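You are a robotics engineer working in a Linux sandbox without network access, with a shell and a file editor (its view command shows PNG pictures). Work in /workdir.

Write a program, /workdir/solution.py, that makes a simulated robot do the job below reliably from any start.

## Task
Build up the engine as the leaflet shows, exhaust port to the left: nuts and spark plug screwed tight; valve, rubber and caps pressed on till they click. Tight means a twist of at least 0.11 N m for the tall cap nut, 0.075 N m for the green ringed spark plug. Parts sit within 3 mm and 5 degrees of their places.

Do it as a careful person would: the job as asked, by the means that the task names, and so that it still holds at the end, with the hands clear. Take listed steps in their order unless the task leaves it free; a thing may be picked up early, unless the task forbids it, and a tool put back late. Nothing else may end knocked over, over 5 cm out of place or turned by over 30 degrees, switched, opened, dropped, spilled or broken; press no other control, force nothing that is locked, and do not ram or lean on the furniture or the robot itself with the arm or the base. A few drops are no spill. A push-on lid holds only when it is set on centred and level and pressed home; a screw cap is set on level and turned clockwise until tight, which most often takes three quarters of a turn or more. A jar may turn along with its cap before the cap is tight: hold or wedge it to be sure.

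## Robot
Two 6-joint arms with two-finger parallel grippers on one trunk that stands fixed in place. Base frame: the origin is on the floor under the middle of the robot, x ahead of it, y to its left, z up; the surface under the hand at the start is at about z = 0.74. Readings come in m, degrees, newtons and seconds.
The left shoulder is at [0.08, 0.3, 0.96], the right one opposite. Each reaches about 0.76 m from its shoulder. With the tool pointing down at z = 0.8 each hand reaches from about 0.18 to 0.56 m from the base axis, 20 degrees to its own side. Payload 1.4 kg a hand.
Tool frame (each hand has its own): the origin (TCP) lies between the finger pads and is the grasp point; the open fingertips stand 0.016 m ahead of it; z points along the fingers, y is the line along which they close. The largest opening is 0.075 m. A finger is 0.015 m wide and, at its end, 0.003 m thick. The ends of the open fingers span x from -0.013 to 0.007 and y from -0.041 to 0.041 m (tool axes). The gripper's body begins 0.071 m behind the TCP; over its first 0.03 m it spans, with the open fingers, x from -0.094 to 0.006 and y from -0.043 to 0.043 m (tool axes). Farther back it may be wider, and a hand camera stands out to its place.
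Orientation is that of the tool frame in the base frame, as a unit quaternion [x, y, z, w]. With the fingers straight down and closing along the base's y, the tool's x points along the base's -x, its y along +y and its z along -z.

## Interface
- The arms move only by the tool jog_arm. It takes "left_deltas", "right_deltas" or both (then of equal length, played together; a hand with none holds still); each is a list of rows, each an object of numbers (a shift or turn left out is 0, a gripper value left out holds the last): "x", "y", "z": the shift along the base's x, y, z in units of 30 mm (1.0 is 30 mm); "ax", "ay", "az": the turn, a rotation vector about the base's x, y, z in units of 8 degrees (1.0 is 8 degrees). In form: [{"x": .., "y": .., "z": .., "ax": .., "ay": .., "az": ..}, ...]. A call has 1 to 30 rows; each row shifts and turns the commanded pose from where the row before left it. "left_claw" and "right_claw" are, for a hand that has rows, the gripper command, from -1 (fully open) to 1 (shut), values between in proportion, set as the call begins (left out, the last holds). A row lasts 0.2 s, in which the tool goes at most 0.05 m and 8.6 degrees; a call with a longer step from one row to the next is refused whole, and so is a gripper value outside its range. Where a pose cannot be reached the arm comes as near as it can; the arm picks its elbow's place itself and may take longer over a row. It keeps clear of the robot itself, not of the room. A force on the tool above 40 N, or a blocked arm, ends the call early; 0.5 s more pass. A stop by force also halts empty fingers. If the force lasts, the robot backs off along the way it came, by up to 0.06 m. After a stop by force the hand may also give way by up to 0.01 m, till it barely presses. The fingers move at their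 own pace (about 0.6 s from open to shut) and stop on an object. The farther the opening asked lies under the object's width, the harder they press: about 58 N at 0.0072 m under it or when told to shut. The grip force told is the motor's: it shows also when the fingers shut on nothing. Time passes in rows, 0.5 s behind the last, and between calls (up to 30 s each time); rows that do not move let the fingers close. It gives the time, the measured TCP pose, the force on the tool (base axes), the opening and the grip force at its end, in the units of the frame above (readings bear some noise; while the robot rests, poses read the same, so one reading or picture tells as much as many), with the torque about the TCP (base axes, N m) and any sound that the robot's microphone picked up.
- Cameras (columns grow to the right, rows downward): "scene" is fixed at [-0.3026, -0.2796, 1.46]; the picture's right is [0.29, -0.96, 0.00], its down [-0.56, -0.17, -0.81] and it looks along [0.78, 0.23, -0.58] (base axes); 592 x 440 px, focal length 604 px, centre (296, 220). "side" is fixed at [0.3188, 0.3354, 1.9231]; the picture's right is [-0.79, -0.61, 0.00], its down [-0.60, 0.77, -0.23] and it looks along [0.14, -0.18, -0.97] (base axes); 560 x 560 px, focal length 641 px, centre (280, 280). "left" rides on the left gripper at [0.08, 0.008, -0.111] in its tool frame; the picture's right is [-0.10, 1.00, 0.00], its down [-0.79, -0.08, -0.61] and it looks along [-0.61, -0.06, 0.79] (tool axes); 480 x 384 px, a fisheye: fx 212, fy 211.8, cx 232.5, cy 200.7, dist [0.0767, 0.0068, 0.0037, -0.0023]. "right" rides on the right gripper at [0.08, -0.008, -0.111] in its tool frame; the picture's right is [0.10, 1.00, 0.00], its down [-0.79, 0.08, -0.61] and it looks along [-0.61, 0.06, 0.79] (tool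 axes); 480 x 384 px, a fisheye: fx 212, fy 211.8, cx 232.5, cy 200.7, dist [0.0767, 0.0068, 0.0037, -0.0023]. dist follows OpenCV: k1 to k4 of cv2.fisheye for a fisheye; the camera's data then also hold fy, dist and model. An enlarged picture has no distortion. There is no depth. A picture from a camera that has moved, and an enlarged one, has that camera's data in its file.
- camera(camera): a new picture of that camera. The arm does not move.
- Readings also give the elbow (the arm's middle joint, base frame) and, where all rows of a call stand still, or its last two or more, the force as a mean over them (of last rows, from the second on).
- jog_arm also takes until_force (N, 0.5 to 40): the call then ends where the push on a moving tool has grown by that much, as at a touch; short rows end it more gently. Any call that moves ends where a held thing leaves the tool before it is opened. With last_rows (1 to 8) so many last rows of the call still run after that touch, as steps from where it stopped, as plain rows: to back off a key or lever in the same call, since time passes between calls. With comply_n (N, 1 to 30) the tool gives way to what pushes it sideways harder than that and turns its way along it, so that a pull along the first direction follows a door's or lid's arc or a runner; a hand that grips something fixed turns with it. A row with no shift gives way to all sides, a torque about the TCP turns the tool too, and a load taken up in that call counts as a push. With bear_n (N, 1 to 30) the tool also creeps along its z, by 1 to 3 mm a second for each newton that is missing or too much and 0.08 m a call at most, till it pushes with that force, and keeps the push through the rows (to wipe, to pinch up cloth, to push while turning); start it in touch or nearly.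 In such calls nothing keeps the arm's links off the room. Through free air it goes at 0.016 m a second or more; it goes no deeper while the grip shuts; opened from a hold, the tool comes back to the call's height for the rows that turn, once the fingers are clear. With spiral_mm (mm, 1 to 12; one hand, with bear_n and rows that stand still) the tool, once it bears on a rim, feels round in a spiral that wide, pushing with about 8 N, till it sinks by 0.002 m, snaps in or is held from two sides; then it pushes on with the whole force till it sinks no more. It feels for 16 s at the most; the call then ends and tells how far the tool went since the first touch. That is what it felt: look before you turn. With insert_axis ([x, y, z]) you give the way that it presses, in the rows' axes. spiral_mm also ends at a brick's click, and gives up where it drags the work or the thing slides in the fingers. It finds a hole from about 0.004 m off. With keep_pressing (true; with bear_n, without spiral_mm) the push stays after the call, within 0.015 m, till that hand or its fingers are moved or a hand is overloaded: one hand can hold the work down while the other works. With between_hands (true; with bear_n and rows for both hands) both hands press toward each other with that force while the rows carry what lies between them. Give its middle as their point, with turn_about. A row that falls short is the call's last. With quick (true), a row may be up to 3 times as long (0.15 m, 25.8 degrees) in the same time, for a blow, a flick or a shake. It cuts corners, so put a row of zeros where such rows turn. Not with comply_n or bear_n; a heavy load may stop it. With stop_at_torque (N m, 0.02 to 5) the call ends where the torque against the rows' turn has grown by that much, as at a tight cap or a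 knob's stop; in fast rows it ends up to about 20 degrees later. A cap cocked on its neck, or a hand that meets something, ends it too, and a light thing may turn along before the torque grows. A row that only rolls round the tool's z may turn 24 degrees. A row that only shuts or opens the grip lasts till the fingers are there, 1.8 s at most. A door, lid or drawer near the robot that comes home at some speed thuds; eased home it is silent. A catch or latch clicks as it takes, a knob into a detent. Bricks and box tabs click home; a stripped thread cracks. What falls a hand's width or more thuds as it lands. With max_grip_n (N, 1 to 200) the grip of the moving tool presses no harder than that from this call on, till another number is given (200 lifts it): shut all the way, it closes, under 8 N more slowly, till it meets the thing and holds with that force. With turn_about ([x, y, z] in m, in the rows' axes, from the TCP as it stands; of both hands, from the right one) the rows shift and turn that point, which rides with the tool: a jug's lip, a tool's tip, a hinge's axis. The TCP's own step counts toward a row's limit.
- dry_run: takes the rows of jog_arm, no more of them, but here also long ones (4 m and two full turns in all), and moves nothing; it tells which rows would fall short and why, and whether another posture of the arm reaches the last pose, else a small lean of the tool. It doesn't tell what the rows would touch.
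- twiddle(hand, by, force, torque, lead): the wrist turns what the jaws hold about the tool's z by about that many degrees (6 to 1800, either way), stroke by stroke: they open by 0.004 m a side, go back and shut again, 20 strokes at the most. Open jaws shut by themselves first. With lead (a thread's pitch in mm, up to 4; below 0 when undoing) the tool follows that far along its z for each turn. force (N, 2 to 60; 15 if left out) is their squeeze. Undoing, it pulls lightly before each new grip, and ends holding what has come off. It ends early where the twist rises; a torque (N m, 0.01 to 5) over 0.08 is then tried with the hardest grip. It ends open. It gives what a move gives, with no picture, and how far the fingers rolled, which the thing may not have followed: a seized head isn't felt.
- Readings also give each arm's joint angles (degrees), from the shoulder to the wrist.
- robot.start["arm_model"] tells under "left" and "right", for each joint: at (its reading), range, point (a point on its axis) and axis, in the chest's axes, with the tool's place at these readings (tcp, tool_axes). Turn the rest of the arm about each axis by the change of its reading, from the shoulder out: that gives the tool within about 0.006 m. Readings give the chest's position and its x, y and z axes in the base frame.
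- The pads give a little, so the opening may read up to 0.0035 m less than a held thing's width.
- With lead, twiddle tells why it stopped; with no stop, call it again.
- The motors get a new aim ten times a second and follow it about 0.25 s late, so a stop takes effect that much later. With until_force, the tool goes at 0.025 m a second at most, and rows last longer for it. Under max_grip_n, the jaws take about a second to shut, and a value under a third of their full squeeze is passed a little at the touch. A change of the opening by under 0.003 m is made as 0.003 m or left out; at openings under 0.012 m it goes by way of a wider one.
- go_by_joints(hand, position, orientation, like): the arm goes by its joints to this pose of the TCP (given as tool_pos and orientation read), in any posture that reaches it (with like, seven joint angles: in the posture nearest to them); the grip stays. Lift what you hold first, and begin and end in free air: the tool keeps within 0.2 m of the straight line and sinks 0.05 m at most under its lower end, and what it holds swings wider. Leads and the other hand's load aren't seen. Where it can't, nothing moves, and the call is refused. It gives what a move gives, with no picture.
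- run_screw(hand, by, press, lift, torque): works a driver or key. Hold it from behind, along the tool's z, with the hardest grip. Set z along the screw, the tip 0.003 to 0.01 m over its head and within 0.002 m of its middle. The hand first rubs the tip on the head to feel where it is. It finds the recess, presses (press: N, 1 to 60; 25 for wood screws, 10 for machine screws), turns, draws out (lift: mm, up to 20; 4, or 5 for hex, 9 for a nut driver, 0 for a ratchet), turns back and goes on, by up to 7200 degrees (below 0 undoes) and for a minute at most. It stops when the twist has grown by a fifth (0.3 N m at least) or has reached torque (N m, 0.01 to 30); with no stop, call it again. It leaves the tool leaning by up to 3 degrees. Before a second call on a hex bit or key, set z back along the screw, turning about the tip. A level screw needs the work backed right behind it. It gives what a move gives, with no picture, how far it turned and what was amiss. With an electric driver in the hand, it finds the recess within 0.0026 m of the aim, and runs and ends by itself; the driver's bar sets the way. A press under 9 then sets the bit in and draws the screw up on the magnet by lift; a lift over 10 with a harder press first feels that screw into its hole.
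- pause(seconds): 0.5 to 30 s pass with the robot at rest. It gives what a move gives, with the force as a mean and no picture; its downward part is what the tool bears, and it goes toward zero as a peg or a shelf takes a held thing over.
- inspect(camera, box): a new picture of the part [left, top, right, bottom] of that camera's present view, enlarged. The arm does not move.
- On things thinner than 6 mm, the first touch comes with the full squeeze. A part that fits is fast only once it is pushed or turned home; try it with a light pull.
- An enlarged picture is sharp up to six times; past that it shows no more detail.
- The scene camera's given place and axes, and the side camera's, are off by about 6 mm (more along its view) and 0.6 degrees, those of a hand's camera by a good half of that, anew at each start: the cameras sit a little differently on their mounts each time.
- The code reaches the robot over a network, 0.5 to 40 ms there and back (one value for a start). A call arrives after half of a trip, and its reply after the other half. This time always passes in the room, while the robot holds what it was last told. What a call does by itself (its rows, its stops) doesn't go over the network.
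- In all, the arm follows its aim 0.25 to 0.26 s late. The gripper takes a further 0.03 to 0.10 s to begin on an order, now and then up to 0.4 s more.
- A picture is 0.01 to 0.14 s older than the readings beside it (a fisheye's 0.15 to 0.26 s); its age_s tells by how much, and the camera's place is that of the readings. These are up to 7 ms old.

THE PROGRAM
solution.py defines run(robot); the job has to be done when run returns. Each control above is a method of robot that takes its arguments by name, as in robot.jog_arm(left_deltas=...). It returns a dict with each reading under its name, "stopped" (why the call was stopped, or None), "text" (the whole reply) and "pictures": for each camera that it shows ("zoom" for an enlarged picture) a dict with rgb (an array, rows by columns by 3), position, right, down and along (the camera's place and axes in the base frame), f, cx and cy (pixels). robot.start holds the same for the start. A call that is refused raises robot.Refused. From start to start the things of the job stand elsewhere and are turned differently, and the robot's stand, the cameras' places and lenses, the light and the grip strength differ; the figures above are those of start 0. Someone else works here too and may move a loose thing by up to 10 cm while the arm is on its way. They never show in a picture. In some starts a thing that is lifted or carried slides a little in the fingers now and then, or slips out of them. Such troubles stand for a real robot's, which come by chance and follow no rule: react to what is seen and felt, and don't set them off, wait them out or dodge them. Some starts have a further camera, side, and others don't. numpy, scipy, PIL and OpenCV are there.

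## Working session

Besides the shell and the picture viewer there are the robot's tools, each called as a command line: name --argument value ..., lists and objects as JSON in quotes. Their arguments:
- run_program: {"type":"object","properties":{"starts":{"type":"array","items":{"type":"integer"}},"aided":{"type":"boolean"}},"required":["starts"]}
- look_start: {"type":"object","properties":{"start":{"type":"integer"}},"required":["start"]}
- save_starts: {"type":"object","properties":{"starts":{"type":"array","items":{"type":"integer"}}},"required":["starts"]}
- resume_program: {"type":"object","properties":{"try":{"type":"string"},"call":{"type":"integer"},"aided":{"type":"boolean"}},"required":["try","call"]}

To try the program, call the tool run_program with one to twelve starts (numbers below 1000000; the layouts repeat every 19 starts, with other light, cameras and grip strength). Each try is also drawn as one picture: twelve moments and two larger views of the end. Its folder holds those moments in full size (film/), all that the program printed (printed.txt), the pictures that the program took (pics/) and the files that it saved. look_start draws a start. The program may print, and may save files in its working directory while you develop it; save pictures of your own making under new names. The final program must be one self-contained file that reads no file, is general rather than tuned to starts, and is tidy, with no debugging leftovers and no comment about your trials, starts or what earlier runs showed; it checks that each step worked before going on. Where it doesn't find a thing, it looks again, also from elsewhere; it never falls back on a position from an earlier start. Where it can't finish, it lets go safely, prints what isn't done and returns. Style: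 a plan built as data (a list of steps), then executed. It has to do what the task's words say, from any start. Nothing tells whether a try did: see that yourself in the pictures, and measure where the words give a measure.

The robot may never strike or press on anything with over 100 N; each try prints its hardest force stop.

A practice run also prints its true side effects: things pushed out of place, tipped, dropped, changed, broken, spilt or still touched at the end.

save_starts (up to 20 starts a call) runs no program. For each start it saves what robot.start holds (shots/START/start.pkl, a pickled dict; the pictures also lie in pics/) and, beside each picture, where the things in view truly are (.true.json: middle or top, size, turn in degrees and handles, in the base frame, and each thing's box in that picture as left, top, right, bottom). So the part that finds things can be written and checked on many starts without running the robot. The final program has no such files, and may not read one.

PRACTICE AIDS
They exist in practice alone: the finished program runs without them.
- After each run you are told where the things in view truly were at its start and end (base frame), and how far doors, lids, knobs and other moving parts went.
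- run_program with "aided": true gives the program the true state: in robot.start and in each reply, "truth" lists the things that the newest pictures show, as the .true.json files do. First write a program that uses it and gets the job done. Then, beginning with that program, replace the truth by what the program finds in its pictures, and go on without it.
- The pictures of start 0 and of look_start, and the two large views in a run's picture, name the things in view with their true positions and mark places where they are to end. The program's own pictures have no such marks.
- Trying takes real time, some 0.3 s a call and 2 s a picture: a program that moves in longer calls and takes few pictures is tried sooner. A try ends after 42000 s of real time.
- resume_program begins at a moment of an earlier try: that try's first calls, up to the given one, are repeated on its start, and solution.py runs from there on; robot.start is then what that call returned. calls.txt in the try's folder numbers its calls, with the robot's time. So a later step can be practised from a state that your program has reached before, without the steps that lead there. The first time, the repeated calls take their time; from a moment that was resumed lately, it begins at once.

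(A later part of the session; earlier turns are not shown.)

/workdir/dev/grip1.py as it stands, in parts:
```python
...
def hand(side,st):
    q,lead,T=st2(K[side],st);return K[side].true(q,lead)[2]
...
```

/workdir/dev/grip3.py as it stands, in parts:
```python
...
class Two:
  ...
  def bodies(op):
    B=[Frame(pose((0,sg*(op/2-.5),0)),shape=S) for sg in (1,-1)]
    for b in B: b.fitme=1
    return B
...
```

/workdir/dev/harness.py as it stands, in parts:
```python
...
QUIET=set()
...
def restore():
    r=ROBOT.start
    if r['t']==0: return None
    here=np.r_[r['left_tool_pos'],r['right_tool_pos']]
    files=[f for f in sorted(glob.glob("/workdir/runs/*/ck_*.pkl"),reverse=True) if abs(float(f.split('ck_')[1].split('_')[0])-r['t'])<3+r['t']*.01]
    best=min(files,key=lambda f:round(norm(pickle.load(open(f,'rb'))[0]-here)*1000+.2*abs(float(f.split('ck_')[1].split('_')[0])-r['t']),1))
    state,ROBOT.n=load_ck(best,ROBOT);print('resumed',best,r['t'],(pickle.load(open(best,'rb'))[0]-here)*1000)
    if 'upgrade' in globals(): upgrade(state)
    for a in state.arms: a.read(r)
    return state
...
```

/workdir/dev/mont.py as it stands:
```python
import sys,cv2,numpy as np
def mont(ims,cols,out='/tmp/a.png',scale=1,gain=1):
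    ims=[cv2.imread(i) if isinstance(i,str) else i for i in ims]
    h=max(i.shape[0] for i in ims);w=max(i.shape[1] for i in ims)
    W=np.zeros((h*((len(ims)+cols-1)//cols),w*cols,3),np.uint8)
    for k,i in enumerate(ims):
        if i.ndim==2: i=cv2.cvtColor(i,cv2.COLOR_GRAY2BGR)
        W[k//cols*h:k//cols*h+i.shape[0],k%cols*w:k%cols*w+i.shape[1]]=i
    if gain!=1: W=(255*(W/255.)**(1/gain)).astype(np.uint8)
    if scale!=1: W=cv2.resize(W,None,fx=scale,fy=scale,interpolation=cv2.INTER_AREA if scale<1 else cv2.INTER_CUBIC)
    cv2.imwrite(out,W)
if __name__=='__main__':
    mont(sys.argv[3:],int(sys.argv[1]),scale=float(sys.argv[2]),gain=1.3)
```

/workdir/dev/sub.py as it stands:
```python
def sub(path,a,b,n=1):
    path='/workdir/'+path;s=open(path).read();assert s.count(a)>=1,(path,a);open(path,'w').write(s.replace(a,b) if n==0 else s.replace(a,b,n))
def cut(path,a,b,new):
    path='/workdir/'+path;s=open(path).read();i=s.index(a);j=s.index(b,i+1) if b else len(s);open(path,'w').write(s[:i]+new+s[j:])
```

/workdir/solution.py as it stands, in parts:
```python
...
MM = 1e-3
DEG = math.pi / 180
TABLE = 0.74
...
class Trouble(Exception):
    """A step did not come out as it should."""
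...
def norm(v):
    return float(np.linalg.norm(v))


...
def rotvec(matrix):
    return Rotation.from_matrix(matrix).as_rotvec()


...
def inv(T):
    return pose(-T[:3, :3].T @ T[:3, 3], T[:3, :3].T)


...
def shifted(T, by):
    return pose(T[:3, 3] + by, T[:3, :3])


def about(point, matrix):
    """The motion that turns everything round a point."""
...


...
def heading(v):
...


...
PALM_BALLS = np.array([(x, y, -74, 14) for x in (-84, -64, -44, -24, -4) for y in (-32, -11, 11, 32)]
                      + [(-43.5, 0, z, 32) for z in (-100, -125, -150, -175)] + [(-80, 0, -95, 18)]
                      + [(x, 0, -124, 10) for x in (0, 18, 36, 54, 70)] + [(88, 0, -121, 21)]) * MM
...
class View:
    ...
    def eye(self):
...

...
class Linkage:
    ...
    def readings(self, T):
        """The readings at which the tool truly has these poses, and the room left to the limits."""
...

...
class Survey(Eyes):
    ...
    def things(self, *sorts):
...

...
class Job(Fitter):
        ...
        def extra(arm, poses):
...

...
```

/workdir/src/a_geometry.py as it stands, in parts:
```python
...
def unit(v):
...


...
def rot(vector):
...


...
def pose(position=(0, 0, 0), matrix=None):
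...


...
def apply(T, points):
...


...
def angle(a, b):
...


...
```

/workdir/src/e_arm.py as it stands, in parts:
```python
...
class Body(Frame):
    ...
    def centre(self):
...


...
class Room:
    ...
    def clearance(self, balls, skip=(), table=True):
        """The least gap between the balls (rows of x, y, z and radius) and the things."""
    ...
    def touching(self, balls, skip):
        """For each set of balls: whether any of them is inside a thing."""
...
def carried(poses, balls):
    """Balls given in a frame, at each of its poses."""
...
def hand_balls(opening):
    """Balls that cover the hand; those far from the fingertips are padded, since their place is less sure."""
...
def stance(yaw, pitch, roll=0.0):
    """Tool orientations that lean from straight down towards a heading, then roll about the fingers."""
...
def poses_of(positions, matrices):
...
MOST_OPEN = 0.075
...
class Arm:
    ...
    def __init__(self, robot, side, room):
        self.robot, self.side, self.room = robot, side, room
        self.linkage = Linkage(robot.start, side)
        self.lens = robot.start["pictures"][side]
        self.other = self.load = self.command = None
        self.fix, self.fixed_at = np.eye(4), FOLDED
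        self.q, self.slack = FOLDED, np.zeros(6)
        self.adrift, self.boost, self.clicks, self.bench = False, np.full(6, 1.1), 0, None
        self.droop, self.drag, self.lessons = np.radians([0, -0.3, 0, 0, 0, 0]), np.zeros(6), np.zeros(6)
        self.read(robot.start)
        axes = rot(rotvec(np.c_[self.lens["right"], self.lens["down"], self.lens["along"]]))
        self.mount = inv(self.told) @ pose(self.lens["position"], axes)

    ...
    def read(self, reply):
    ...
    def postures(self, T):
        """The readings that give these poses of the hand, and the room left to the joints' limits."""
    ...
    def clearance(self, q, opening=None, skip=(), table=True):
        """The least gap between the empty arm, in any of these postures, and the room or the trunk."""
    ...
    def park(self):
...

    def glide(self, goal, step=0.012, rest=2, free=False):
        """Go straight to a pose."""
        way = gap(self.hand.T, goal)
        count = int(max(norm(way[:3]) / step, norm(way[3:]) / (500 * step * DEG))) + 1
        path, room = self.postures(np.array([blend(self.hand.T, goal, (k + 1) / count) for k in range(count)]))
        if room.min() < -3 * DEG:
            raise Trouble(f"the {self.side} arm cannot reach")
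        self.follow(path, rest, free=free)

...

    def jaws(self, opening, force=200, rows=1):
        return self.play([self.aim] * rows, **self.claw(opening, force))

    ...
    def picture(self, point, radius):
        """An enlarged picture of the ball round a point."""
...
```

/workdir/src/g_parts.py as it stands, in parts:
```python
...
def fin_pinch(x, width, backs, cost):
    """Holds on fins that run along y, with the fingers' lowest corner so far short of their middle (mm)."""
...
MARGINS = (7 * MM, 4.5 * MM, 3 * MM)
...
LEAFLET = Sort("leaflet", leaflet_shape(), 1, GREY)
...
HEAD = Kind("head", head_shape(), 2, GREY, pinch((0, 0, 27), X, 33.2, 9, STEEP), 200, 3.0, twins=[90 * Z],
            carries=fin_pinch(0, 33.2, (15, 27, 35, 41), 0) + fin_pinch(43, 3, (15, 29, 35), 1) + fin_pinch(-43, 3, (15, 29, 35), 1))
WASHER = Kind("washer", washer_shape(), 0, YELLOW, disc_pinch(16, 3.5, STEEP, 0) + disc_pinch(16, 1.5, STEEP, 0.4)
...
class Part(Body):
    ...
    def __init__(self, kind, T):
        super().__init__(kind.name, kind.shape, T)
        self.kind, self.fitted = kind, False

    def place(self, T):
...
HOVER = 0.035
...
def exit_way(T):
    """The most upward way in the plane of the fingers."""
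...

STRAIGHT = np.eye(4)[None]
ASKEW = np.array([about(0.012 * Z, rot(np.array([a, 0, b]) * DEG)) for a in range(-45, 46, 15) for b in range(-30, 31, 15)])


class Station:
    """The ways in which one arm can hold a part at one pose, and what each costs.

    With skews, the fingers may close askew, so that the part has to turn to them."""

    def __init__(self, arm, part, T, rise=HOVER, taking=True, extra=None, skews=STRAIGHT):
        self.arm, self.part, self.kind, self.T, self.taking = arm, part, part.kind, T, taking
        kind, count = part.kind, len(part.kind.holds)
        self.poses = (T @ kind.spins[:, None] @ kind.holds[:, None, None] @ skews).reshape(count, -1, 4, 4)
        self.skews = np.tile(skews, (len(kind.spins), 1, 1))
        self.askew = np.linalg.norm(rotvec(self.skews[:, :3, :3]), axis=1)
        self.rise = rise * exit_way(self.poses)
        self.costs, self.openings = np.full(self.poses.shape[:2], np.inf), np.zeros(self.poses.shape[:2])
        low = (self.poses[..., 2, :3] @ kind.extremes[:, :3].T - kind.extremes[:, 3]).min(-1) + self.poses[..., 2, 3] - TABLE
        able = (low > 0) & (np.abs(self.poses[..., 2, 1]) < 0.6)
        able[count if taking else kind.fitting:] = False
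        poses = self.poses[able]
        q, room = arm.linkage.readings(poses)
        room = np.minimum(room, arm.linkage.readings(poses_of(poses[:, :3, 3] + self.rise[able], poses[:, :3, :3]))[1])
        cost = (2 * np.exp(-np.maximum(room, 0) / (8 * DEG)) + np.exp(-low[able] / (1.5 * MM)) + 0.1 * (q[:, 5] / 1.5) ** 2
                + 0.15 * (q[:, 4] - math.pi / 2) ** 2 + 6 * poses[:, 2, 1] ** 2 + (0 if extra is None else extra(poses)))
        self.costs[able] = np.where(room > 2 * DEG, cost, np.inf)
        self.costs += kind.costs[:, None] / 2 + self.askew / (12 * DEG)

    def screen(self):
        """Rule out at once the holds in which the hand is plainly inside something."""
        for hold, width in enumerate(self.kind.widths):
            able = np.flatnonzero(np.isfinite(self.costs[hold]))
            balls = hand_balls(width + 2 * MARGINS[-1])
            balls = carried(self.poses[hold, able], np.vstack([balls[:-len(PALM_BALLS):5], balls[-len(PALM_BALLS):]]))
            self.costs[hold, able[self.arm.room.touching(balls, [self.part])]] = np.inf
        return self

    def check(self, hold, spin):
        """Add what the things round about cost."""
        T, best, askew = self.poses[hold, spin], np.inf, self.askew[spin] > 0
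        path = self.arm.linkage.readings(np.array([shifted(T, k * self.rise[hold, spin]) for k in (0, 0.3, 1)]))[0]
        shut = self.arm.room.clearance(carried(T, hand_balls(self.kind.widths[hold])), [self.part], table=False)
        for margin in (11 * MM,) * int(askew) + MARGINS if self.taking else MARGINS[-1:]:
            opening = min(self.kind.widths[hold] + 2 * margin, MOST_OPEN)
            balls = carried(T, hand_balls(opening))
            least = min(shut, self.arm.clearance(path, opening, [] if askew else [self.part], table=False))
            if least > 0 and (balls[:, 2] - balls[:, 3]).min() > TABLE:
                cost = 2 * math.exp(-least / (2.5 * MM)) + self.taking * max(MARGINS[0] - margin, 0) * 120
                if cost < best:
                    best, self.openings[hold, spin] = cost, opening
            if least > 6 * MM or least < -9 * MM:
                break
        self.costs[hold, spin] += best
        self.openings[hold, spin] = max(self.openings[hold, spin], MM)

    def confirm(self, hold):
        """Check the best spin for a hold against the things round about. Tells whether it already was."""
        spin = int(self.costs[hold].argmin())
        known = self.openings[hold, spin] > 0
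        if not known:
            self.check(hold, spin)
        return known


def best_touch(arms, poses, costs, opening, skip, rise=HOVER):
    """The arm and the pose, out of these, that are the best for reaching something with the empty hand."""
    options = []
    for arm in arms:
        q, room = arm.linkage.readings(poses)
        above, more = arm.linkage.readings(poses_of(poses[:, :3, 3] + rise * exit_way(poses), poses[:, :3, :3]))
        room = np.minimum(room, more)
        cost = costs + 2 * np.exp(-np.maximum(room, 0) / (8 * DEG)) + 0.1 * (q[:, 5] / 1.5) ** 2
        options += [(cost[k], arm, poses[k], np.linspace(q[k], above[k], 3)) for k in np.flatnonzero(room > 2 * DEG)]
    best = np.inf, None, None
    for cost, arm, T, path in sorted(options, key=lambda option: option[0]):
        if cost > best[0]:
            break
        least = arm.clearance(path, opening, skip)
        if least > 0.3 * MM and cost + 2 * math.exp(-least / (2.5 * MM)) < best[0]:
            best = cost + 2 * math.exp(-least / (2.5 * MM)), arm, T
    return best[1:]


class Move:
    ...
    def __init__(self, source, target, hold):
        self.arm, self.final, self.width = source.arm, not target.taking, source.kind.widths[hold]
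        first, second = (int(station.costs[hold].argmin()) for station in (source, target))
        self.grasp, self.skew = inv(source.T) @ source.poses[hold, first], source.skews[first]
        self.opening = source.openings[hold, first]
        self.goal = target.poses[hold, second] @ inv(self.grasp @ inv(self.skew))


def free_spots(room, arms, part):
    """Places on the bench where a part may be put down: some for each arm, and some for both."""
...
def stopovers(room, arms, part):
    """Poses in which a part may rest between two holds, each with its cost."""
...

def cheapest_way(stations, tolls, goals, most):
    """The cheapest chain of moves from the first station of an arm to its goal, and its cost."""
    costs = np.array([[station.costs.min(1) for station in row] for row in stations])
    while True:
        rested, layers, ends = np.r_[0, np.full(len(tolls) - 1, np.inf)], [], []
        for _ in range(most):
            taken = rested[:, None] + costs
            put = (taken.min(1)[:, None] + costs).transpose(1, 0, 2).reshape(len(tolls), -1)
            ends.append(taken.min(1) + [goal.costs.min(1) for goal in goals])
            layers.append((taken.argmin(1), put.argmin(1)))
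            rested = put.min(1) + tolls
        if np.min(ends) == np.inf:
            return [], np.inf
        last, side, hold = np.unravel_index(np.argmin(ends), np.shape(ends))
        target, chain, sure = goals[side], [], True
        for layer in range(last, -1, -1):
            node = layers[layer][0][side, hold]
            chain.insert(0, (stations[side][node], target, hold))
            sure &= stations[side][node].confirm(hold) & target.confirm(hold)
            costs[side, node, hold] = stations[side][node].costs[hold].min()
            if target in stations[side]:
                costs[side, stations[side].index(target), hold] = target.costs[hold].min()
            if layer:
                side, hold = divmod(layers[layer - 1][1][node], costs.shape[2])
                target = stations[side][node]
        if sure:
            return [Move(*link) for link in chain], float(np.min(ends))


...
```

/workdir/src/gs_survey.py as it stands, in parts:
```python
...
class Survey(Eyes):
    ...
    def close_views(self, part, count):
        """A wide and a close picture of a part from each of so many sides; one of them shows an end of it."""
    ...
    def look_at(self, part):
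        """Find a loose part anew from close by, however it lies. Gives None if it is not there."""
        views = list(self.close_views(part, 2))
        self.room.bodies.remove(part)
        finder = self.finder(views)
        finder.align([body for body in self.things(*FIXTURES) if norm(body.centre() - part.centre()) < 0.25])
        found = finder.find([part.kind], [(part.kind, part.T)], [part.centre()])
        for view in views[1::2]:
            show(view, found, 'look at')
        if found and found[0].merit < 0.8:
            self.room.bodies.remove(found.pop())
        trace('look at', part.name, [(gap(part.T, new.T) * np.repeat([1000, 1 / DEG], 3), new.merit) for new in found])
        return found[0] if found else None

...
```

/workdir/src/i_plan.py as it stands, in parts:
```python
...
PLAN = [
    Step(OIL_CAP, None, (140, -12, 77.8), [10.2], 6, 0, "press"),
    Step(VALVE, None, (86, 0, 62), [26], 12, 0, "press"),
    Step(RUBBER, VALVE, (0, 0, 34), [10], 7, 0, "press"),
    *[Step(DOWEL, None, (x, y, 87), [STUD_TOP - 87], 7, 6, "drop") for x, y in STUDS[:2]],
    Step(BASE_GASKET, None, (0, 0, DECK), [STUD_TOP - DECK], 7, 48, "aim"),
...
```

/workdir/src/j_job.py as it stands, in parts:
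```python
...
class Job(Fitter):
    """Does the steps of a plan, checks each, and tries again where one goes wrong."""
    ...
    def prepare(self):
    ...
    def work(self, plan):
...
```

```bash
        if gap(self.seat(step), part.world())[2] > 6 * MM:
            self.bring_to(arm, self.seat(step, spin), 2 * MM)
        arm.jaws(0, rows=3)
        for force in (12, 20, 28, 36):
            if arm.clicks > clicks:
                break
            arm.press(part.world()[:3, 3], force)
            trace('press', force, arm.clicks, G6(self.seat(step, spin), part.world()), said(arm.reply))

    def start(self, step, arm, spin, watched, clicks):
        """Set the load on its thread, and turn it as far as the arm can."""
        part, point = arm.load, self.seat(step)[:3, 3]
        arm.sink(part.world()[:3, 3], 3 * MM)
        arm.other.park()
        path, room = arm.postures(np.array([about(point, rot(-Z * a * DEG)) @ arm.hand.T for a in range(5, 125, 5)]))
        able = [room > 3 * DEG and arm.clearance(q[None], arm.opening + 0.008, [part]) > 0 for q, room in zip(path, room)]
        count = (able + [False]).index(False)
        trace('start', count * 5, G6(self.seat(step, spin), part.world()))
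        if count:
            arm.follow(path[:count], rest=1, push=arm.leaning(-2 * Z, point))

    # ---- seeing that it is home

    def standing(self, step, part):
        """How high the highest point of a part's base is over its seat."""
        base = level(polygon(0.7 * part.shape.high[0], 8), 0)
        return float(apply(part.world(), base)[:, 2].max() - self.seat(step)[2, 3])

    def secure(self, step, arm):
        """See that the part which has been let go is home, and help it there if it is not."""
        part = self.part
        if step.finish == "screw":
            if not self.screw(part, self.seat(step), THREADS[part.kind]):
                raise Trouble(f"the {part.name} is not tight")
            return
        spin = min(part.kind.spins, key=lambda spin: norm(gap(self.seat(step, spin), part.world())[3:]))
        for force in (25, 35, 45, 55, None):
            if not self.locate(arm, part, self.hangs(step, spin)):
                self.placed = False
                raise Trouble(f"the {part.name} is not at its seat")
            height = self.standing(step, part)
            trace('standing', height * 1000, self.clicked)
            if height < 2.5 * MM and (self.clicked or step.finish != "press" or force is None):
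                return
            if force is not None:
                arm = self.thumb(part, force) if step.finish == "press" else self.tamp(step, part, spin)
        raise Trouble(f"the {part.name} does not go home")

    def hangs(self, step, spin):
        """The seat, and the poses in which a part may hang over it."""
        poses = [self.seat(step, spin, height) for height in (0, 4, 8, 11)]
        if step.kind.order == 4:
            across = self.engine.T[:3, :3] @ unit(X - Y)
            poses += [about(poses[1][:3, 3], rot(across * way * 7 * DEG)) @ self.seat(step, spin, 5.5) for way in (1, -1)]
        return poses

    def thumb(self, part, force):
        """Press on the top of a part with the fingertips."""
        top = part.shape.high[2] * Z
        arm = self.touch(part, top, PRESS_OPENINGS.get(part.kind, 0.0))
        clicks = arm.clicks
        arm.press(apply(part.world(), top), force)
        trace('thumb', force, said(arm.reply))
        self.clicked |= arm.clicks > clicks
        arm.glide(shifted(arm.hand.T, HOVER * Z), step=0.008, rest=3)
        return arm

    def tamp(self, step, part, spin):
        """Push a hanging part down and towards its place, with a finger on each side of the stud where it is highest."""
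        seat, top = self.seat(step, spin), min(part.shape.high[2], 0.012 if part.kind is HEAD else 1)
        spots = [apply(inv(seat), self.place(x, y)) * [1, 1, 0] + top * Z for x, y in STUDS]
        spot = max((spot for spot in spots if norm(spot[:2]) < part.shape.radius), key=lambda spot: apply(part.world(), spot)[2])
        point, out = apply(part.world(), spot), unit((apply(seat, spot) - self.place(0, 0)) * [1, 1, 0])
        arm = self.touch(part, spot, STRADDLE if part.kind is not DOWEL else 0.008, lambda poses: 2 * (poses[:, :3, 1] @ out) ** 2)
        way = (apply(seat, spot) - point) * [1, 1, 0]
        way += MM * unit(way)
        path = arm.postures(np.array([shifted(arm.hand.T, way * share) for share in np.linspace(0.2, 1, 5)]))[0]
        arm.follow(path, push=arm.leaning(-1.5 * Z, point))
        arm.play([arm.q])
        arm.glide(shifted(arm.hand.T, HOVER * Z), step=0.008, rest=3)
        arm.retreat()
        return arm

    # ---- the whole

    def do(self, step):
        """Do one step. Tells whether that worked."""
        self.part, self.placed, arm = None, False, self.arms[0]
        for _ in range(ATTEMPTS):
            try:
                self.recover()
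                if not self.placed:
                    arm = self.put_on(step, *self.fetch(step))
                    checkpoint(self, 'placed ' + step.kind.name)
                self.secure(step, arm)
            except Trouble as trouble:
                print(f"{step.kind.name}: {trouble}")
                checkpoint(self, 'trouble')
                continue
            T = self.part.world()
            self.part.place(pose((*T[:2, 3], self.seat(step)[2, 3] if step.kind is not PLUG_CAP else T[2, 3]), swing(T[:3, 2], Z) @ T[:3, :3]))
            self.part.hand_over(self.engine)
            self.part.fitted = True
            return True
        return False

    def prepare(self):
        self.get_bearings()
        checkpoint(self, 'bearings')
        self.survey(self.bench_cells())
        checkpoint(self, 'surveyed')

    def work(self, plan):
        while self.done < len(plan) and self.do(plan[self.done]):
            self.done += 1
            checkpoint(self, f'done {self.done} {plan[self.done - 1].kind.name}')
EOF
cat > /tmp/ed.py <<'EOF'
from sub import *
P='src/g_parts.py'
sub(P,'''    def spun(self, motions):''','''    def over(self, T):
        """A pose for it, but spun as it is now if it is round."""
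        return T if self.kind.order else pose(T[:3, 3], swing(self.world()[:3, 2], T[:3, 2]) @ self.world()[:3, :3])

    def spun_to(self, T):
        """Its pose in its parent's frame, but spun like another such pose if it is round."""
        return self.T if self.kind.order else pose(self.T[:3, 3], swing(T[:3, 2], self.T[:3, 2]) @ T[:3, :3])

    def spun(self, motions):''')
cut(P,'''    def like(self, T):''','''    def over(self, T):''','')
sub('src/h_skills.py','part.like(start)','part.spun_to(start)')
sub(P,'''NUT_THREAD = Thread(21, 0.024, 22, 0.11)
PLUG_THREAD = Thread(48, 0.024, 30, 0.075)
''','''THREADS = {NUT: Thread(21, 0.024, 22, 0.11), PLUG: Thread(48, 0.024, 30, 0.075)}
PRESS_OPENINGS = {VALVE: 0.019, RUBBER: 0.028}
STRADDLE = 0.016
ATTEMPTS = 6
''')
J='src/j_job.py'
sub(J,'''            getattr(self, step.finish)(step, arm, spin, watched, clicks)''','''            getattr(self, {"screw": "start"}.get(step.finish, step.finish))(step, arm, spin, watched, clicks)''')
sub('src/gs_survey.py','''        for view in views[1::2]:
            show(view, found, 'look at')''','''        for view in views[1::2]: show(view, found, 'look at')''')
sub('src/gr_finder.py','''        trace('align', np.array([m for m, _ in fit(pairs, free, self.room.bodies, 4 * MM, 250)]))''','''        fit(pairs, free, self.room.bodies, 4 * MM, 250)''')
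sub('dev/harness.py','''def record(''','''def G6(a,b): return gap(a,b)*np.repeat([1000,1/DEG],3)
def said(r): return ' / '.join(l[:90] for l in r['text'].split('\\n') if not l.startswith(('left','right','chest')))
def describe(e,moves): return [(m.arm.side,'hold %d lean %.0f'%(m.hold,angle(m.grasp[:3,2],-Z)/DEG*np.sign(-m.grasp[2,0])),'skew %.0f'%(norm(rotvec(m.skew[:3,:3]))/DEG),round(m.opening*1000),apply(inv(e.engine.T),m.goal[:3,3]).round(2).tolist(),round(m.goal[2,2],1).item()) for m in moves]
def record(''')
EOF
python3 /tmp/ed.py
cat > main.py <<'EOF'
def script(robot,e):
    global STATE
    QUIET.update(['step','settle','cand','found','mount'])
    if e is None:
        e=STATE=Job(robot);e.prepare()
        print('found',[(b.name,(apply(inv(e.engine.T),b.centre())*1000).round().tolist(),round(angle(b.T[:3,2],Z)/DEG),round(float(b.merit),2)) for b in e.room.bodies[1:]])
    e.work(PLAN[:LAST])
LAST=99
EOF
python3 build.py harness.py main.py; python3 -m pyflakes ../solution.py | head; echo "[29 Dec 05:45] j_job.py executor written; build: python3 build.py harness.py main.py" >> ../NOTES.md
```

```text
Traceback (most recent call last):
  File "/tmp/ed.py", line 1, in <module>
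    from sub import *
ModuleNotFoundError: No module named 'sub'
Traceback (most recent call last):
  File "/tmp/ed.py", line 1, in <module>
    from sub import *
ModuleNotFoundError: No module named 'sub'
python3.13: No module named pyflakes
```

```bash
cd /workdir/dev; cp /tmp/ed.py /tmp/ed2.py; cp sub.py /tmp/sub.py; cat > /tmp/ed.py <<'EOF'
from sub import *
P='src/g_parts.py'
sub(P,'''        self.kind, self.fitted = kind, False
''','''        self.kind, self.fitted, self.shunned = kind, False, 0.0
''')
cut(P,'class Station:','def best_touch','''class Station:
    """The ways in which one arm can hold a part at one pose, and what each costs.

    With skews, the fingers may close askew, so that the part has to turn to them. If the arm has the part
    already, that hold is the only one."""

    def __init__(self, arm, part, T, rise=HOVER, taking=True, extra=None, skews=STRAIGHT):
        self.arm, self.part, self.kind, self.T, self.taking = arm, part, part.kind, T, taking
        kind = part.kind
        holds, self.widths, costs, self.leeway = kind.holds, kind.widths, kind.costs + part.shunned, 0.0
        if arm.load is part:
            holds, self.widths, costs, self.leeway = inv(part.T)[None], [arm.opening + MM], np.zeros(1), 1.5 * MM
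        self.poses = (T @ kind.spins[:, None] @ holds[:, None, None] @ skews).reshape(len(holds), -1, 4, 4)
        self.skews = np.tile(skews, (len(kind.spins), 1, 1))
        self.askew = np.linalg.norm(rotvec(self.skews[:, :3, :3]), axis=1)
        self.rise = rise * exit_way(self.poses)
        self.costs, self.openings = np.full(self.poses.shape[:2], np.inf), np.zeros(self.poses.shape[:2])
        low = (self.poses[..., 2, :3] @ kind.extremes[:, :3].T - kind.extremes[:, 3]).min(-1)
        low += self.poses[..., 2, 3] - TABLE + self.leeway
        able = (low > 0) & (np.abs(self.poses[..., 2, 1]) < 0.6)
        able[len(holds) if taking else kind.fitting:] = False
        poses = self.poses[able]
        q, room = arm.linkage.readings(poses)
        room = np.minimum(room, arm.linkage.readings(poses_of(poses[:, :3, 3] + self.rise[able], poses[:, :3, :3]))[1])
        self.costs[able] = (strain(q, room) + np.exp(-low[able] / (1.5 * MM)) + 6 * poses[:, 2, 1] ** 2
                            + (0 if extra is None else extra(arm, poses)))
        self.costs += costs[:, None] / 2 + self.askew / (12 * DEG)

    def screen(self):
        """Rule out at once the holds in which the hand is plainly inside something."""
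        for hold, width in enumerate(self.widths):
            able = np.flatnonzero(np.isfinite(self.costs[hold]))
            balls = hand_balls(width + 2 * MARGINS[-1])
            balls = carried(self.poses[hold, able], np.vstack([balls[:-len(PALM_BALLS):5], balls[-len(PALM_BALLS):]]))
            self.costs[hold, able[self.arm.room.touching(balls, [self.part])]] = np.inf
        return self

    def check(self, hold, spin):
        """Add what the things round about cost."""
        T, best, askew = self.poses[hold, spin], np.inf, self.askew[spin] > 0
        path = self.arm.linkage.readings(np.array([shifted(T, k * self.rise[hold, spin]) for k in (0, 0.3, 1)]))[0]
        shut = self.arm.room.clearance(carried(T, hand_balls(self.widths[hold])), [self.part], table=False)
        for margin in (11 * MM,) * int(askew) + MARGINS if self.taking else MARGINS[-1:]:
            opening = min(self.widths[hold] + 2 * margin, MOST_OPEN)
            balls = carried(T, hand_balls(opening))
            least = min(shut, self.arm.clearance(path, opening, [] if askew else [self.part], table=False)) + self.leeway
            if least > 0 and (balls[:, 2] - balls[:, 3]).min() + self.leeway > TABLE:
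                cost = 2 * math.exp(-least / (2.5 * MM)) + self.taking * max(MARGINS[0] - margin, 0) * 120
                if cost < best:
                    best, self.openings[hold, spin] = cost, opening
            if least > 6 * MM or least < -9 * MM:
                break
        self.costs[hold, spin] += best
        self.openings[hold, spin] = max(self.openings[hold, spin], MM)

    def confirm(self, hold):
        """Check the best spin for a hold against the things round about. Tells whether it already was."""
        spin = int(self.costs[hold].argmin())
        known = self.openings[hold, spin] > 0
        if not known:
            self.check(hold, spin)
        return known

    def best(self):
        """How the part that the arm has is best spun here; None if it cannot be brought here."""
        while self.costs.min() < np.inf:
            if self.confirm(0):
                return self.kind.spins[self.costs.argmin()]
        return None


''')
sub(P,'''STRAIGHT = np.eye(4)[None]
''','''def strain(q, room):
    """How awkward these postures are."""
    cost = 2 * np.exp(-np.maximum(room, 0) / (8 * DEG)) + 0.1 * (q[:, 5] / 1.5) ** 2 + 0.15 * (q[:, 4] - math.pi / 2) ** 2
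    return np.where(room > 2 * DEG, cost, np.inf)


STRAIGHT = np.eye(4)[None]
''')
sub(P,'''        room = np.minimum(room, more)
        cost = costs + 2 * np.exp(-np.maximum(room, 0) / (8 * DEG)) + 0.1 * (q[:, 5] / 1.5) ** 2
        options += [(cost[k], arm, poses[k], np.linspace(q[k], above[k], 3)) for k in np.flatnonzero(room > 2 * DEG)]
''','''        cost = costs + strain(q, np.minimum(room, more))
        options += [(cost[k], arm, poses[k], np.linspace(q[k], above[k], 3)) for k in np.flatnonzero(cost < np.inf)]
''')
sub(P,'''        self.arm, self.final, self.width = source.arm, not target.taking, source.kind.widths[hold]
''','''        self.arm, self.final, self.hold, self.width = source.arm, not target.taking, hold, source.widths[hold]
''')
sub(P,'''def cheapest_way(''','''def way_down(arm):
    """The pose in which an arm best sets its load on the bench, however it holds it."""
    part, balls, options = arm.load, hand_balls(arm.opening + 2 * MARGINS[-1]), []
    ups = np.vstack([(rest @ part.kind.spins)[:, 2, :3] for rest in part.kind.rests])
    for spot, free in free_spots(arm.room, [arm], part)[:6]:
        yaw, pitch, roll = (a.ravel() * DEG for a in np.meshgrid(range(-90, 91, 30), range(-30, 91, 8), range(-180, 180, 15)))
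        T = poses_of(np.zeros(3), stance(heading(spot - arm.linkage.foot) + yaw, pitch, roll))
        load = T @ part.T
        lowest = (load[:, 2, :3] @ part.shape.corners.T).min(1) + load[:, 2, 3]
        fall = np.maximum(lowest - (T[:, 2, :3] @ balls[:, :3].T - balls[:, 3]).min(1), 0)
        T[:, :3, 3] = spot - (load @ np.r_[part.shape.middle, 1])[:, :3] * [1, 1, 0] + np.outer(fall - lowest, Z)
        tilt = np.arccos(np.minimum(load[:, 2, :3] @ ups.T, 1).max(1))
        cost = strain(*arm.linkage.readings(T)) + tilt / (8 * DEG) + fall / (3 * MM) + 2 * math.exp(-free / 0.015)
        options += [(cost[k], T[k]) for k in np.argsort(cost)[:60] if cost[k] < np.inf]
    for _, T in sorted(options, key=lambda option: option[0]):
        path, room = arm.linkage.readings(np.array([T, shifted(T, HOVER * Z)]))
        if room.min() > 2 * DEG and arm.clearance(path, arm.opening + 0.012, [part], table=False) > 2 * MM:
            return T @ part.T
    raise Trouble(f"there is no room to put the {part.name} down")


def cheapest_way(''')
open('/workdir/'+P,'a').write('''

def plan_aside(arms, part):
    """The move that takes a part to a free spot, or None."""
    stations = [[Station(arm, part, part.T).screen()] for arm in arms]
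    ways = [(toll, *cheapest_way(stations, [np.inf], [Station(arm, part, T) for arm in arms], 1))
            for T, toll in stopovers(arms[0].room, arms, part) if norm(T[:3, 3] - part.T[:3, 3]) > 0.06]
    moves = min(ways, key=lambda way: way[0] + way[2], default=(0, [], 0))[1]
    return moves[0] if moves else None
''')
sub(P,'''            carries=fin_pinch(0, 33.2, (15, 27, 35, 41), 0) + fin_pinch(43, 3, (15, 29, 35), 1) + fin_pinch(-43, 3, (15, 29, 35), 1))''','''            carries=fin_pinch(0, 33.2, (15, 27, 35, 41), 0))''')

E='src/e_arm.py'
sub(E,'''    def glide(self, goal''','''    def retreat(self):
        """Lift the hand and its load till they are clear of things."""
        for _ in range(6):
            if self.free(self.q[None]) > 0.006:
                return
            goal = shifted(self.hand.T, 0.025 * (exit_way(self.hand.T) if self.load is None else Z))
            if self.postures(goal)[1] < 0:
                return
            self.glide(goal, step=0.008, rest=1)

    def glide(self, goal''')
sub(E,'''        self.other = self.load = self.command = None
''','''        self.other = self.load = self.command = None
        self.gripped = 0.0
''')
sub(E,'''    def jaws(self, opening''','''    def has_lost(self):
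        return self.load is not None and self.opening < 0.4 * self.gripped

    def jaws(self, opening''')
EOF
python3 /tmp/ed.py && python3 /tmp/ed2.py && python3 build.py harness.py main.py
cat > names.py <<'EOF'
# crude undefined-name check
import ast,builtins,sys,symtable
src=open('/workdir/solution.py').read();top=symtable.symtable(src,'s','exec');G={s.get_name() for s in top.get_symbols() if s.is_assigned() or s.is_imported() or s.is_namespace()}|set(dir(builtins))|{'ROBOT','STATE','__name__'}
def walk(t):
    for s in t.get_symbols():
        if s.is_global() and s.is_referenced() and s.get_name() not in G: print('undefined',s.get_name(),'in',t.get_name())
    for c in t.get_children(): walk(c)
walk(top)
import re
attrs=set(re.findall(r'\.([a-z_]+)\(',src))
for m in re.findall(r'def ([a-z_]+)\(',src):
    if len(re.findall(r'\b'+m+r'\b',src))<2: print('unused',m)
EOF
python3 names.py; sed -i 's/^open(.*solution.*/&\nimport subprocess;subprocess.run(["python3","\/workdir\/dev\/names.py"])/' build.py; cat build.py
```

```text
undefined upgrade in restore
unused __getattr__
unused persistent_id
unused persistent_load
unused pack
import sys,glob
parts=sorted(glob.glob('/workdir/src/[a-z]*_*.py'))
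s=''.join(open(f).read() for f in parts)
for f in sys.argv[1:]: s+='\n'+open(f).read()
compile(s,'solution.py','exec')
open('/workdir/solution.py','w').write(s)
import subprocess;subprocess.run(["python3","/workdir/dev/names.py"])
```

```bash
cd /workdir/dev; python3 - <<'EOF'
from sub import *
sub('src/gs_survey.py','''        views = list(self.close_views(part, 2))
        self.room''','''        views = list(self.close_views(part, 2))
        if not views:
            return part
        self.room''')
EOF
cat > exp24.py <<'EOF'
def script(robot,e):
    global STATE
    QUIET.update(['step','settle','cand','found','mount'])
    if e is None:
        e=STATE=Job(robot);e.prepare()
        print('found',[(b.name,(apply(inv(e.engine.T),b.centre())*1000).round().tolist(),round(angle(b.T[:3,2],Z)/DEG),round(float(b.merit),2)) for b in e.room.bodies[1:]])
        L=e.things(LEAFLET)[0];arm=e.arms[0];arm.other.park()
        face=L.T@pose((0,0,.0065),rot(X*60*DEG))
        arm.face(apply(face,[0,.12,0]),(.25,.35),(25,50),want=lambda E:-6*unit(E-L.centre())@face[:3,2])
        for k,(x,y) in enumerate([(.08,.12),(.16,.12),(-.16,.05),(-.08,.05)]):
            cv2.imwrite(f'leaf{k}.png',arm.picture(apply(face,[x,y,0]),.055).rgb[...,::-1])
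    e.work(PLAN[:9])
EOF
python3 build.py harness.py exp24.py
```

```text
undefined upgrade in restore
unused __getattr__
unused persistent_id
unused persistent_load
unused pack
```

run_program --starts '[9]'

```text
start 9: the program ran to its end; ended at 1665 s after 1868 calls; force stops 0; side effects: engine barrel is still touched; picture: runs/056_start9/film.png
truly, at the start (base frame, m): base gasket middle [0.32, 0.125, 0.755], turned -105.0 degrees; copper head gasket middle [0.351, 0.241, 0.755], turned -105.0 degrees; finned barrel middle [0.511, 0.103, 0.777], turned 93.0 degrees; cylinder head middle [0.511, 0.3, 0.756], turned -16.0 degrees; hollow dowel middle [0.662, 0.052, 0.748], turned -68.0 degrees; hollow dowel middle [0.408, -0.37, 0.748], turned -119.0 degrees; thick washer middle [0.308, -0.025, 0.756], turned -90.0 degrees; thick washer middle [0.308, -0.075, 0.756], turned -90.0 degrees; thick washer middle [0.308, -0.125, 0.756], turned -90.0 degrees; thick washer middle [0.308, -0.175, 0.756], turned -90.0 degrees; tall cap nut middle [0.392, -0.057, 0.752], turned 65.0 degrees; tall cap nut middle [0.405, -0.104, 0.747], turned -170.0 degrees; tall cap nut middle [0.35, -0.125, 0.761], turned -90.0 degrees; tall cap nut middle [0.293, -0.274, 0.747], turned -171.0 degrees; green ringed spark plug middle [0.586, -0.253, 0.75], turned -114.0 degrees; plug cap middle [0.474, -0.322, 0.75], turned -133.0 degrees
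truly, at the end (base frame, m): base gasket middle [0.489, -0.09, 0.833], turned -90.0 degrees; copper head gasket middle [0.351, 0.241, 0.755], turned -105.0 degrees; finned barrel middle [0.481, -0.091, 0.963], turned 0.0 degrees; cylinder head middle [0.511, 0.3, 0.756], turned -16.0 degrees; hollow dowel middle [0.461, -0.061, 0.835], turned -123.0 degrees; hollow dowel middle [0.519, -0.119, 0.835], turned -36.0 degrees; thick washer middle [0.308, -0.025, 0.756], turned -90.0 degrees; thick washer middle [0.308, -0.075, 0.756], turned -90.0 degrees; thick washer middle [0.308, -0.125, 0.756], turned -90.0 degrees; thick washer middle [0.308, -0.175, 0.756], turned -90.0 degrees; tall cap nut middle [0.392, -0.057, 0.752], turned 65.0 degrees; tall cap nut middle [0.405, -0.104, 0.747], turned -170.0 degrees; tall cap nut middle [0.35, -0.125, 0.761], turned -90.0 degrees; tall cap nut middle [0.293, -0.274, 0.747], turned -171.0 degrees; green ringed spark plug middle [0.586, -0.253, 0.75], turned -114.0 degrees; plug cap middle [0.474, -0.322, 0.75], turned -133.0 degrees
lowered [-2.16 -1.44 -2.06 -0.23  1.58  0.39]
barrel: the barrel does not go on
CK call 1868 t 1665 cpu 176 trouble
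```

```bash
cd /workdir/runs/056_start9; ls | wc -l; du -sh .; grep -v "^line up\|^orient\|^off\|^level" log.txt | cut -c1-260 | head -150
```

```text
935
441M	.
CK call 43 t 47 cpu 4 bearings
CK call 122 t 114 cpu 39 surveyed
found [('block', [329.0, 10.0, 14.0], 0, 1.17), ('board', [10.0, -155.0, 7.0], 0, 1.07), ('base gasket', [-215.0, -170.0, 15.0], 0, 1.1), ('head gasket', [-331.0, -138.0, 15.0], 0, 1.12), ('rack', [-272.0, -154.0, 7.0], 0, 0.98), ('barrel', [-193.0, 20.0, 37.0
look at oil cap [(array([ 1.  ,  0.26,  0.  ,  0.11, -0.  , -2.72]), np.float64(1.1866311672030125))]
plan oil cap 0.71 [('right', 'hold 22 lean 0', 'skew 0', 40, [0.14, -0.01, 0.08], 1.0)]
examine oil cap 0.98 [-1.   -0.93 -0.07 -0.09 -0.01 -5.97]
examine oil cap 0.93 [ 1.72  0.76  0.03  0.18 -0.2  -1.28]
examine oil cap 0.92 [ 0.43 -0.3   0.32 -0.   -0.11 -1.76]
grip 25.00 of 26.00 36.40 [-0.79  0.52  0.33 -0.2   0.12 -0.04]
load oil cap 0.93 [-0.22 -0.08 -0.04  0.04  0.03  0.01] opening 25.00
load oil cap 0.97 [-0.26 -0.    0.4   0.09  0.    0.01] opening 25.00
watched True
load oil cap 0.97 [ 0.07 -0.01 -0.11  0.02 -0.    0.01] opening 25.00
lowered [-0.53  0.12 -1.92 -0.55  0.99 -0.  ]
load oil cap 0.93 [-0.1   0.22 -0.01 -0.46 -0.15  0.07] opening 25.00
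lowered [-0.61  0.18 -1.89 -0.6   1.49  0.  ]
load oil cap 0.95 [-0.2   0.11  0.14 -0.23 -0.24  0.  ] opening 25.00
lowered [-0.51 -0.54 -1.94 -0.15  1.18  0.  ]
oil cap: the oil cap does not go on
CK call 230 t 231 cpu 45 trouble
load oil cap 0.93 [-0.23  0.14  0.27 -0.29 -0.07  0.03] opening 25.00
put down False [-2.92  2.    0.37  0.31  0.63  0.11]
look at oil cap [(array([ -1.44,   0.55,  -0.15,  -0.9 ,   1.99, -11.28]), np.float64(1.2448072890957198))]
plan oil cap 0.67 [('right', 'hold 22 lean 0', 'skew 0', 40, [0.14, -0.01, 0.08], 1.0)]
examine oil cap 0.99 [ 0.5  -0.88  0.22 -0.02 -0.16  0.03]
examine oil cap 0.98 [ 0.8   0.86 -0.15  0.29 -0.19 -6.  ]
examine oil cap 0.95 [-0.42 -0.69  0.04 -0.33  0.24 -0.01]
grip 24.80 of 26.00 36.20 [-0.51  0.72 -0.09  0.17 -0.24  0.29]
load oil cap 0.91 [ 0.15  0.15 -0.26 -0.4   0.12  0.05] opening 24.80
load oil cap 0.93 [-0.08  0.01  0.11  0.01 -0.03 -0.01] opening 24.80
watched True
load oil cap 0.93 [ 0.1  -0.03 -0.13  0.05  0.02  0.01] opening 24.80
lowered [-0.7   0.36 -1.86 -0.46  1.12  0.  ]
load oil cap 0.96 [ 0.2   0.06 -0.14 -0.16  0.29  0.02] opening 24.80
lowered [-1.61  0.07 -4.19 -0.5   1.67  0.  ]
press 12 0 [ -1.5   -0.71  -0.54  -0.84   0.48 -10.95] t: 316.9
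press 20 0 [ -1.5   -0.71  -0.59  -0.83   0.46 -10.94] t: 319.1
press 28 1 [ -1.4   -0.68  -1.75  -0.81   0.41 -10.94] t: 321.2 / heard: snap
CK call 331 t 326 cpu 51 placed oil cap
locate oil cap [0.94 0.94 0.35 0.36] [-0.43  0.33  1.02 -0.02  0.15  0.01]
standing 1.04 True
CK call 333 t 326 cpu 51 done 1 oil cap
look at valve [(array([-0.11, -0.15,  0.13, -0.2 ,  0.13,  0.09]), np.float64(1.255116657061932))]
plan valve 1.04 [('right', 'hold 106 lean 36', 'skew 0', 40, [0.09, 0.0, 0.06], 1.0)]
examine valve 0.91 [ 0.77  0.96  1.86  0.1  -0.02 -0.09]
examine valve 0.93 [-0.66 -0.14 -1.11 -0.06  0.1  -0.03]
examine valve 0.95 [ 0.02  0.62  0.25  0.18 -0.03  0.11]
grip 25.00 of 26.00 35.20 [-0.53 -0.21  0.48 -0.24  0.06 -0.08]
load valve 0.95 [-0.2  -0.8   0.12  0.98  0.5  -0.31] opening 25.00
load valve 0.92 [-0.01  0.03 -0.06  0.01 -0.08  0.08] opening 25.00
watched True
load valve 0.93 [ 0.04  0.05 -0.16 -0.01  0.   -0.01] opening 25.00
lowered [-1.13 -0.17 -9.57 -0.18  1.18 -0.07]
press 12 1 [ 0.26 -1.21  1.67 -0.15 -0.17 -0.26] t: 380.7
press 20 1 [ 0.4  -0.88  1.53 -0.14 -0.14 -0.22] t: 383.3
press 28 1 [ 0.52 -0.84  1.46 -0.14 -0.15 -0.22] t: 386.6
press 36 2 [ 0.59 -0.84  0.03 -0.16 -0.06 -0.22] t: 390.4 / heard: snap
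CK call 383 t 395 cpu 56 placed valve
locate valve [0.88 0.88 0.31 0.31] [ 0.07 -0.12  0.32  0.04 -0.12 -0.08]
standing 0.35 True
CK call 385 t 395 cpu 56 done 2 valve
look at rubber [(array([ 0.47, -1.45,  0.04, -0.28, -0.18,  0.15]), np.float64(1.1466247350010386))]
plan rubber 0.25 [('right', 'hold 18 lean 12', 'skew 0', 51, [0.09, 0.0, 0.1], 1.0)]
examine rubber 0.92 [-0.19  0.71  0.5   0.12  0.11  5.98]
examine rubber 0.95 [ 0.77  0.27  0.08  0.15 -0.03  5.97]
examine rubber 0.93 [ 0.28 -0.58  0.11 -0.07 -0.1   0.01]
grip 34.30 of 36.70 25.90 [ 0.15  0.32  0.2  -0.07 -0.14  0.4 ]
load rubber 0.94 [-0.46 -0.03  0.23  0.07  0.01 -0.03] opening 34.30
load rubber 0.95 [-0.06  0.03  0.12 -0.03 -0.01  0.02] opening 34.30
watched True
load rubber 0.95 [-0.08 -0.03  0.18 -0.    0.01  0.  ] opening 34.30
lowered [-0.53  0.18 -8.54  1.    1.46  0.  ]
press 12 2 [-0.59  0.03  1.85  0.91  1.49 -7.  ] t: 458.3
press 20 2 [-0.53  0.05  1.94  0.9   1.52 -7.  ] t: 460.5
press 28 2 [-0.38  0.09  1.89  0.88  1.59 -7.  ] t: 463.1
press 36 3 [-0.64 -0.32  0.27  0.71  1.79 -7.02] t: 465.6 / heard: snap
CK call 456 t 471 cpu 62 placed rubber
locate rubber [0.89 0.89 0.44 0.38] [-0.08  0.12  0.18 -0.02  0.18 -0.  ]
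standing 0.22 True
CK call 458 t 471 cpu 62 done 3 rubber
look at dowel [(array([ 0.77, -0.73,  0.05, -0.21,  0.04, -0.05]), np.float64(1.026367161250427))]
plan dowel 1.40 [('right', 'hold 23 lean 42', 'skew 0', 24, [0.03, 0.03, 0.09], 1.0)]
examine dowel 0.92 [-1.2   0.39  0.02  0.28 -0.23 -5.95]
examine dowel 0.94 [ 0.53 -0.45  1.49 -0.19 -0.64 -0.04]
examine dowel 0.94 [ 0.34 -0.53 -0.17  0.18  0.48 -7.33]
grip 8.50 of 10.00 37.80 [ 0.87  2.48 -0.19 -0.05  0.37  0.4 ]
load dowel 0.98 [-1.28 -0.11  0.5   0.1   0.37 -0.18] opening 8.50
load dowel 0.94 [-0.33  0.02  0.54  0.04  0.21 -0.07] opening 8.50
watched True
load dowel 0.95 [ 0.04 -0.   -0.06 -0.02  0.01 -0.01] opening 8.50
lowered [ 0.17 -0.07  0.04 -2.01  1.32  0.  ]
load dowel 0.92 [ -0.81   1.75   0.07  -0.95 -10.48   2.6 ] opening 8.80
lowered [ -0.54  -0.06 -10.12  -0.99   4.74  -0.  ]
CK call 545 t 550 cpu 67 placed dowel
locate dowel [0.92 0.62 0.39 0.44] [-0.27 -0.09  0.11 -0.69  0.06 -0.02]
standing 0.15 False
CK call 547 t 550 cpu 67 done 4 dowel
look at dowel [(array([-0.18, -1.02,  0.07, -0.31, -0.24, -3.53]), np.float64(1.041630449356399))]
plan dowel 3.06 [('left', 'hold 24 lean 48', 'skew 0', 24, [-0.03, -0.03, 0.09], 1.0)]
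examine dowel 0.89 [  0.58   0.22   0.42   0.08  -0.43 -12.01]
examine dowel 0.80 [-0.14 -0.24 -0.2  -0.36  1.22 -6.02]
grip 8.80 of 10.00 36.30 [-0.46 -0.02 -0.18 -0.24  1.42 -1.25]
load dowel 0.91 [ 1.14 -0.26 -0.72 -0.11  7.14  0.29] opening 8.80
load dowel 0.87 [-0.51  0.11  0.01  0.06 -6.6  -0.2 ] opening 8.80
load dowel 0.89 [ 1.81  0.5  -2.6  -0.36  5.2   0.92] opening 8.80
load dowel 0.90 [ 0.69  0.12 -1.02 -0.02  0.1   0.05] opening 8.80
watched True
load dowel 0.87 [ 0.34  0.06 -0.5   0.03  0.04 -0.1 ] opening 8.80
lowered [ 0.09 -0.49  0.49  3.39  0.53 -0.  ]
load dowel 0.85 [-0.5  -0.18  0.08  0.69 -6.6  -1.98] opening 8.80
lowered [-0.4   0.1  -7.61  2.31  0.15  0.  ]
CK call 621 t 623 cpu 71 placed dowel
locate dowel [0.87 0.58 0.36 0.26] [-0.47  0.01  0.16 -0.18 -0.42 -0.11]
standing 0.19 False
CK call 623 t 623 cpu 71 done 5 dowel
look at base gasket [(array([-1.13, -0.66, -0.08,  0.09,  0.09, -0.19]), np.float64(1.084993038333406))]
plan base gasket 1.30 [('right', 'hold 22 lean 18', 'skew 0', 31, [0.0, 0.0, 0.14], 1.0)]
examine base gasket 0.96 [0.75 0.61 0.84 0.13 0.01 0.1 ]
examine base gasket 1.00 [ 0.1  -0.32  0.14 -0.04  0.    0.08]
examine base gasket 1.00 [ 0.51  0.01  0.44  0.06 -0.05 -0.36]
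grip 15.50 of 17.23 16.30 [ 0.18  0.23 -0.54 -0.12  0.34  0.92]
load base gasket 0.99 [ 0.8   0.44 -0.51 -0.55  0.03 -1.3 ] opening 15.50
load base gasket 0.99 [-0.02  0.02  0.05  0.01  0.02  0.01] opening 15.50
watched True
load base gasket 0.99 [-0.02  0.02  0.02 -0.   -0.02  0.01] opening 15.50
lowered [-0.06 -0.08 -8.82 -0.39  2.11 -0.11]
CK call 704 t 698 cpu 77 placed base gasket
locate base gasket [0.96 0.94 0.48 0.42 0.85 0.61] [-0.87 -0.92  0.62  0.46  0.22  0.17]
standing 0.87 False
CK call 706 t 698 cpu 77 done 6 base gasket
look at barrel [(array([ 0.38, -1.  ,  0.24,  0.09, -0.08, 89.95]), np.float64(1.2342717782652393))]
plan barrel 0.96 [('left', 'hold 73 lean 54', 'skew 0', 43, [-0.0, 0.0, 0.08], 1.0)]
examine barrel 0.94 [ 0.88  1.13 -1.13 -0.08  0.17  0.27]
examine barrel 0.92 [ 0.91 -0.24 -0.08  0.16 -0.25 -0.13]
examine barrel 0.89 [ 0.35 -0.45  0.27 -0.04 -0.07 -0.05]
grip 29.50 of 29.35 51.60 [-0.2   0.15 -0.55  0.59 -0.04  0.09]
load barrel 0.87 [-1.01  0.14  1.8  -0.34 -0.02 -0.24] opening 29.50
load barrel 0.81 [0.39 0.11 0.16 0.09 0.1  0.2 ] opening 29.50
watched True
load barrel 0.80 [ 0.06  0.06 -0.   -0.08  0.01 -0.02] opening 29.50
lowered [ 0.36  0.13  0.72  0.5  -1.09 -0.17]
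load barrel 0.79 [ 0.92 -0.21  0.23  0.29  1.02  0.09] opening 29.50
lowered [-0.03  0.43  0.61  0.68 -0.04 -0.28]
load barrel 0.79 [ 1.08 -0.06  0.2   0.11  1.16  0.04] opening 29.50
lowered [-0.41 -0.07 -4.11  0.83  0.14 -0.46]
lowered [-0.    0.2   1.61  0.99  0.58 -0.28]
lowered [ 0.51 -0.07  2.61  0.56  0.56  0.03]
lowered [-0.34  0.69 -2.65  0.47  0.67  0.21]
barrel: the barrel does not go on
CK call 858 t 812 cpu 91 trouble
```

```bash
cd /workdir/runs/056_start9; python3 /workdir/dev/mont.py 2 1 leaf0.png leaf1.png leaf2.png leaf3.png
```

```text
(no output)
```

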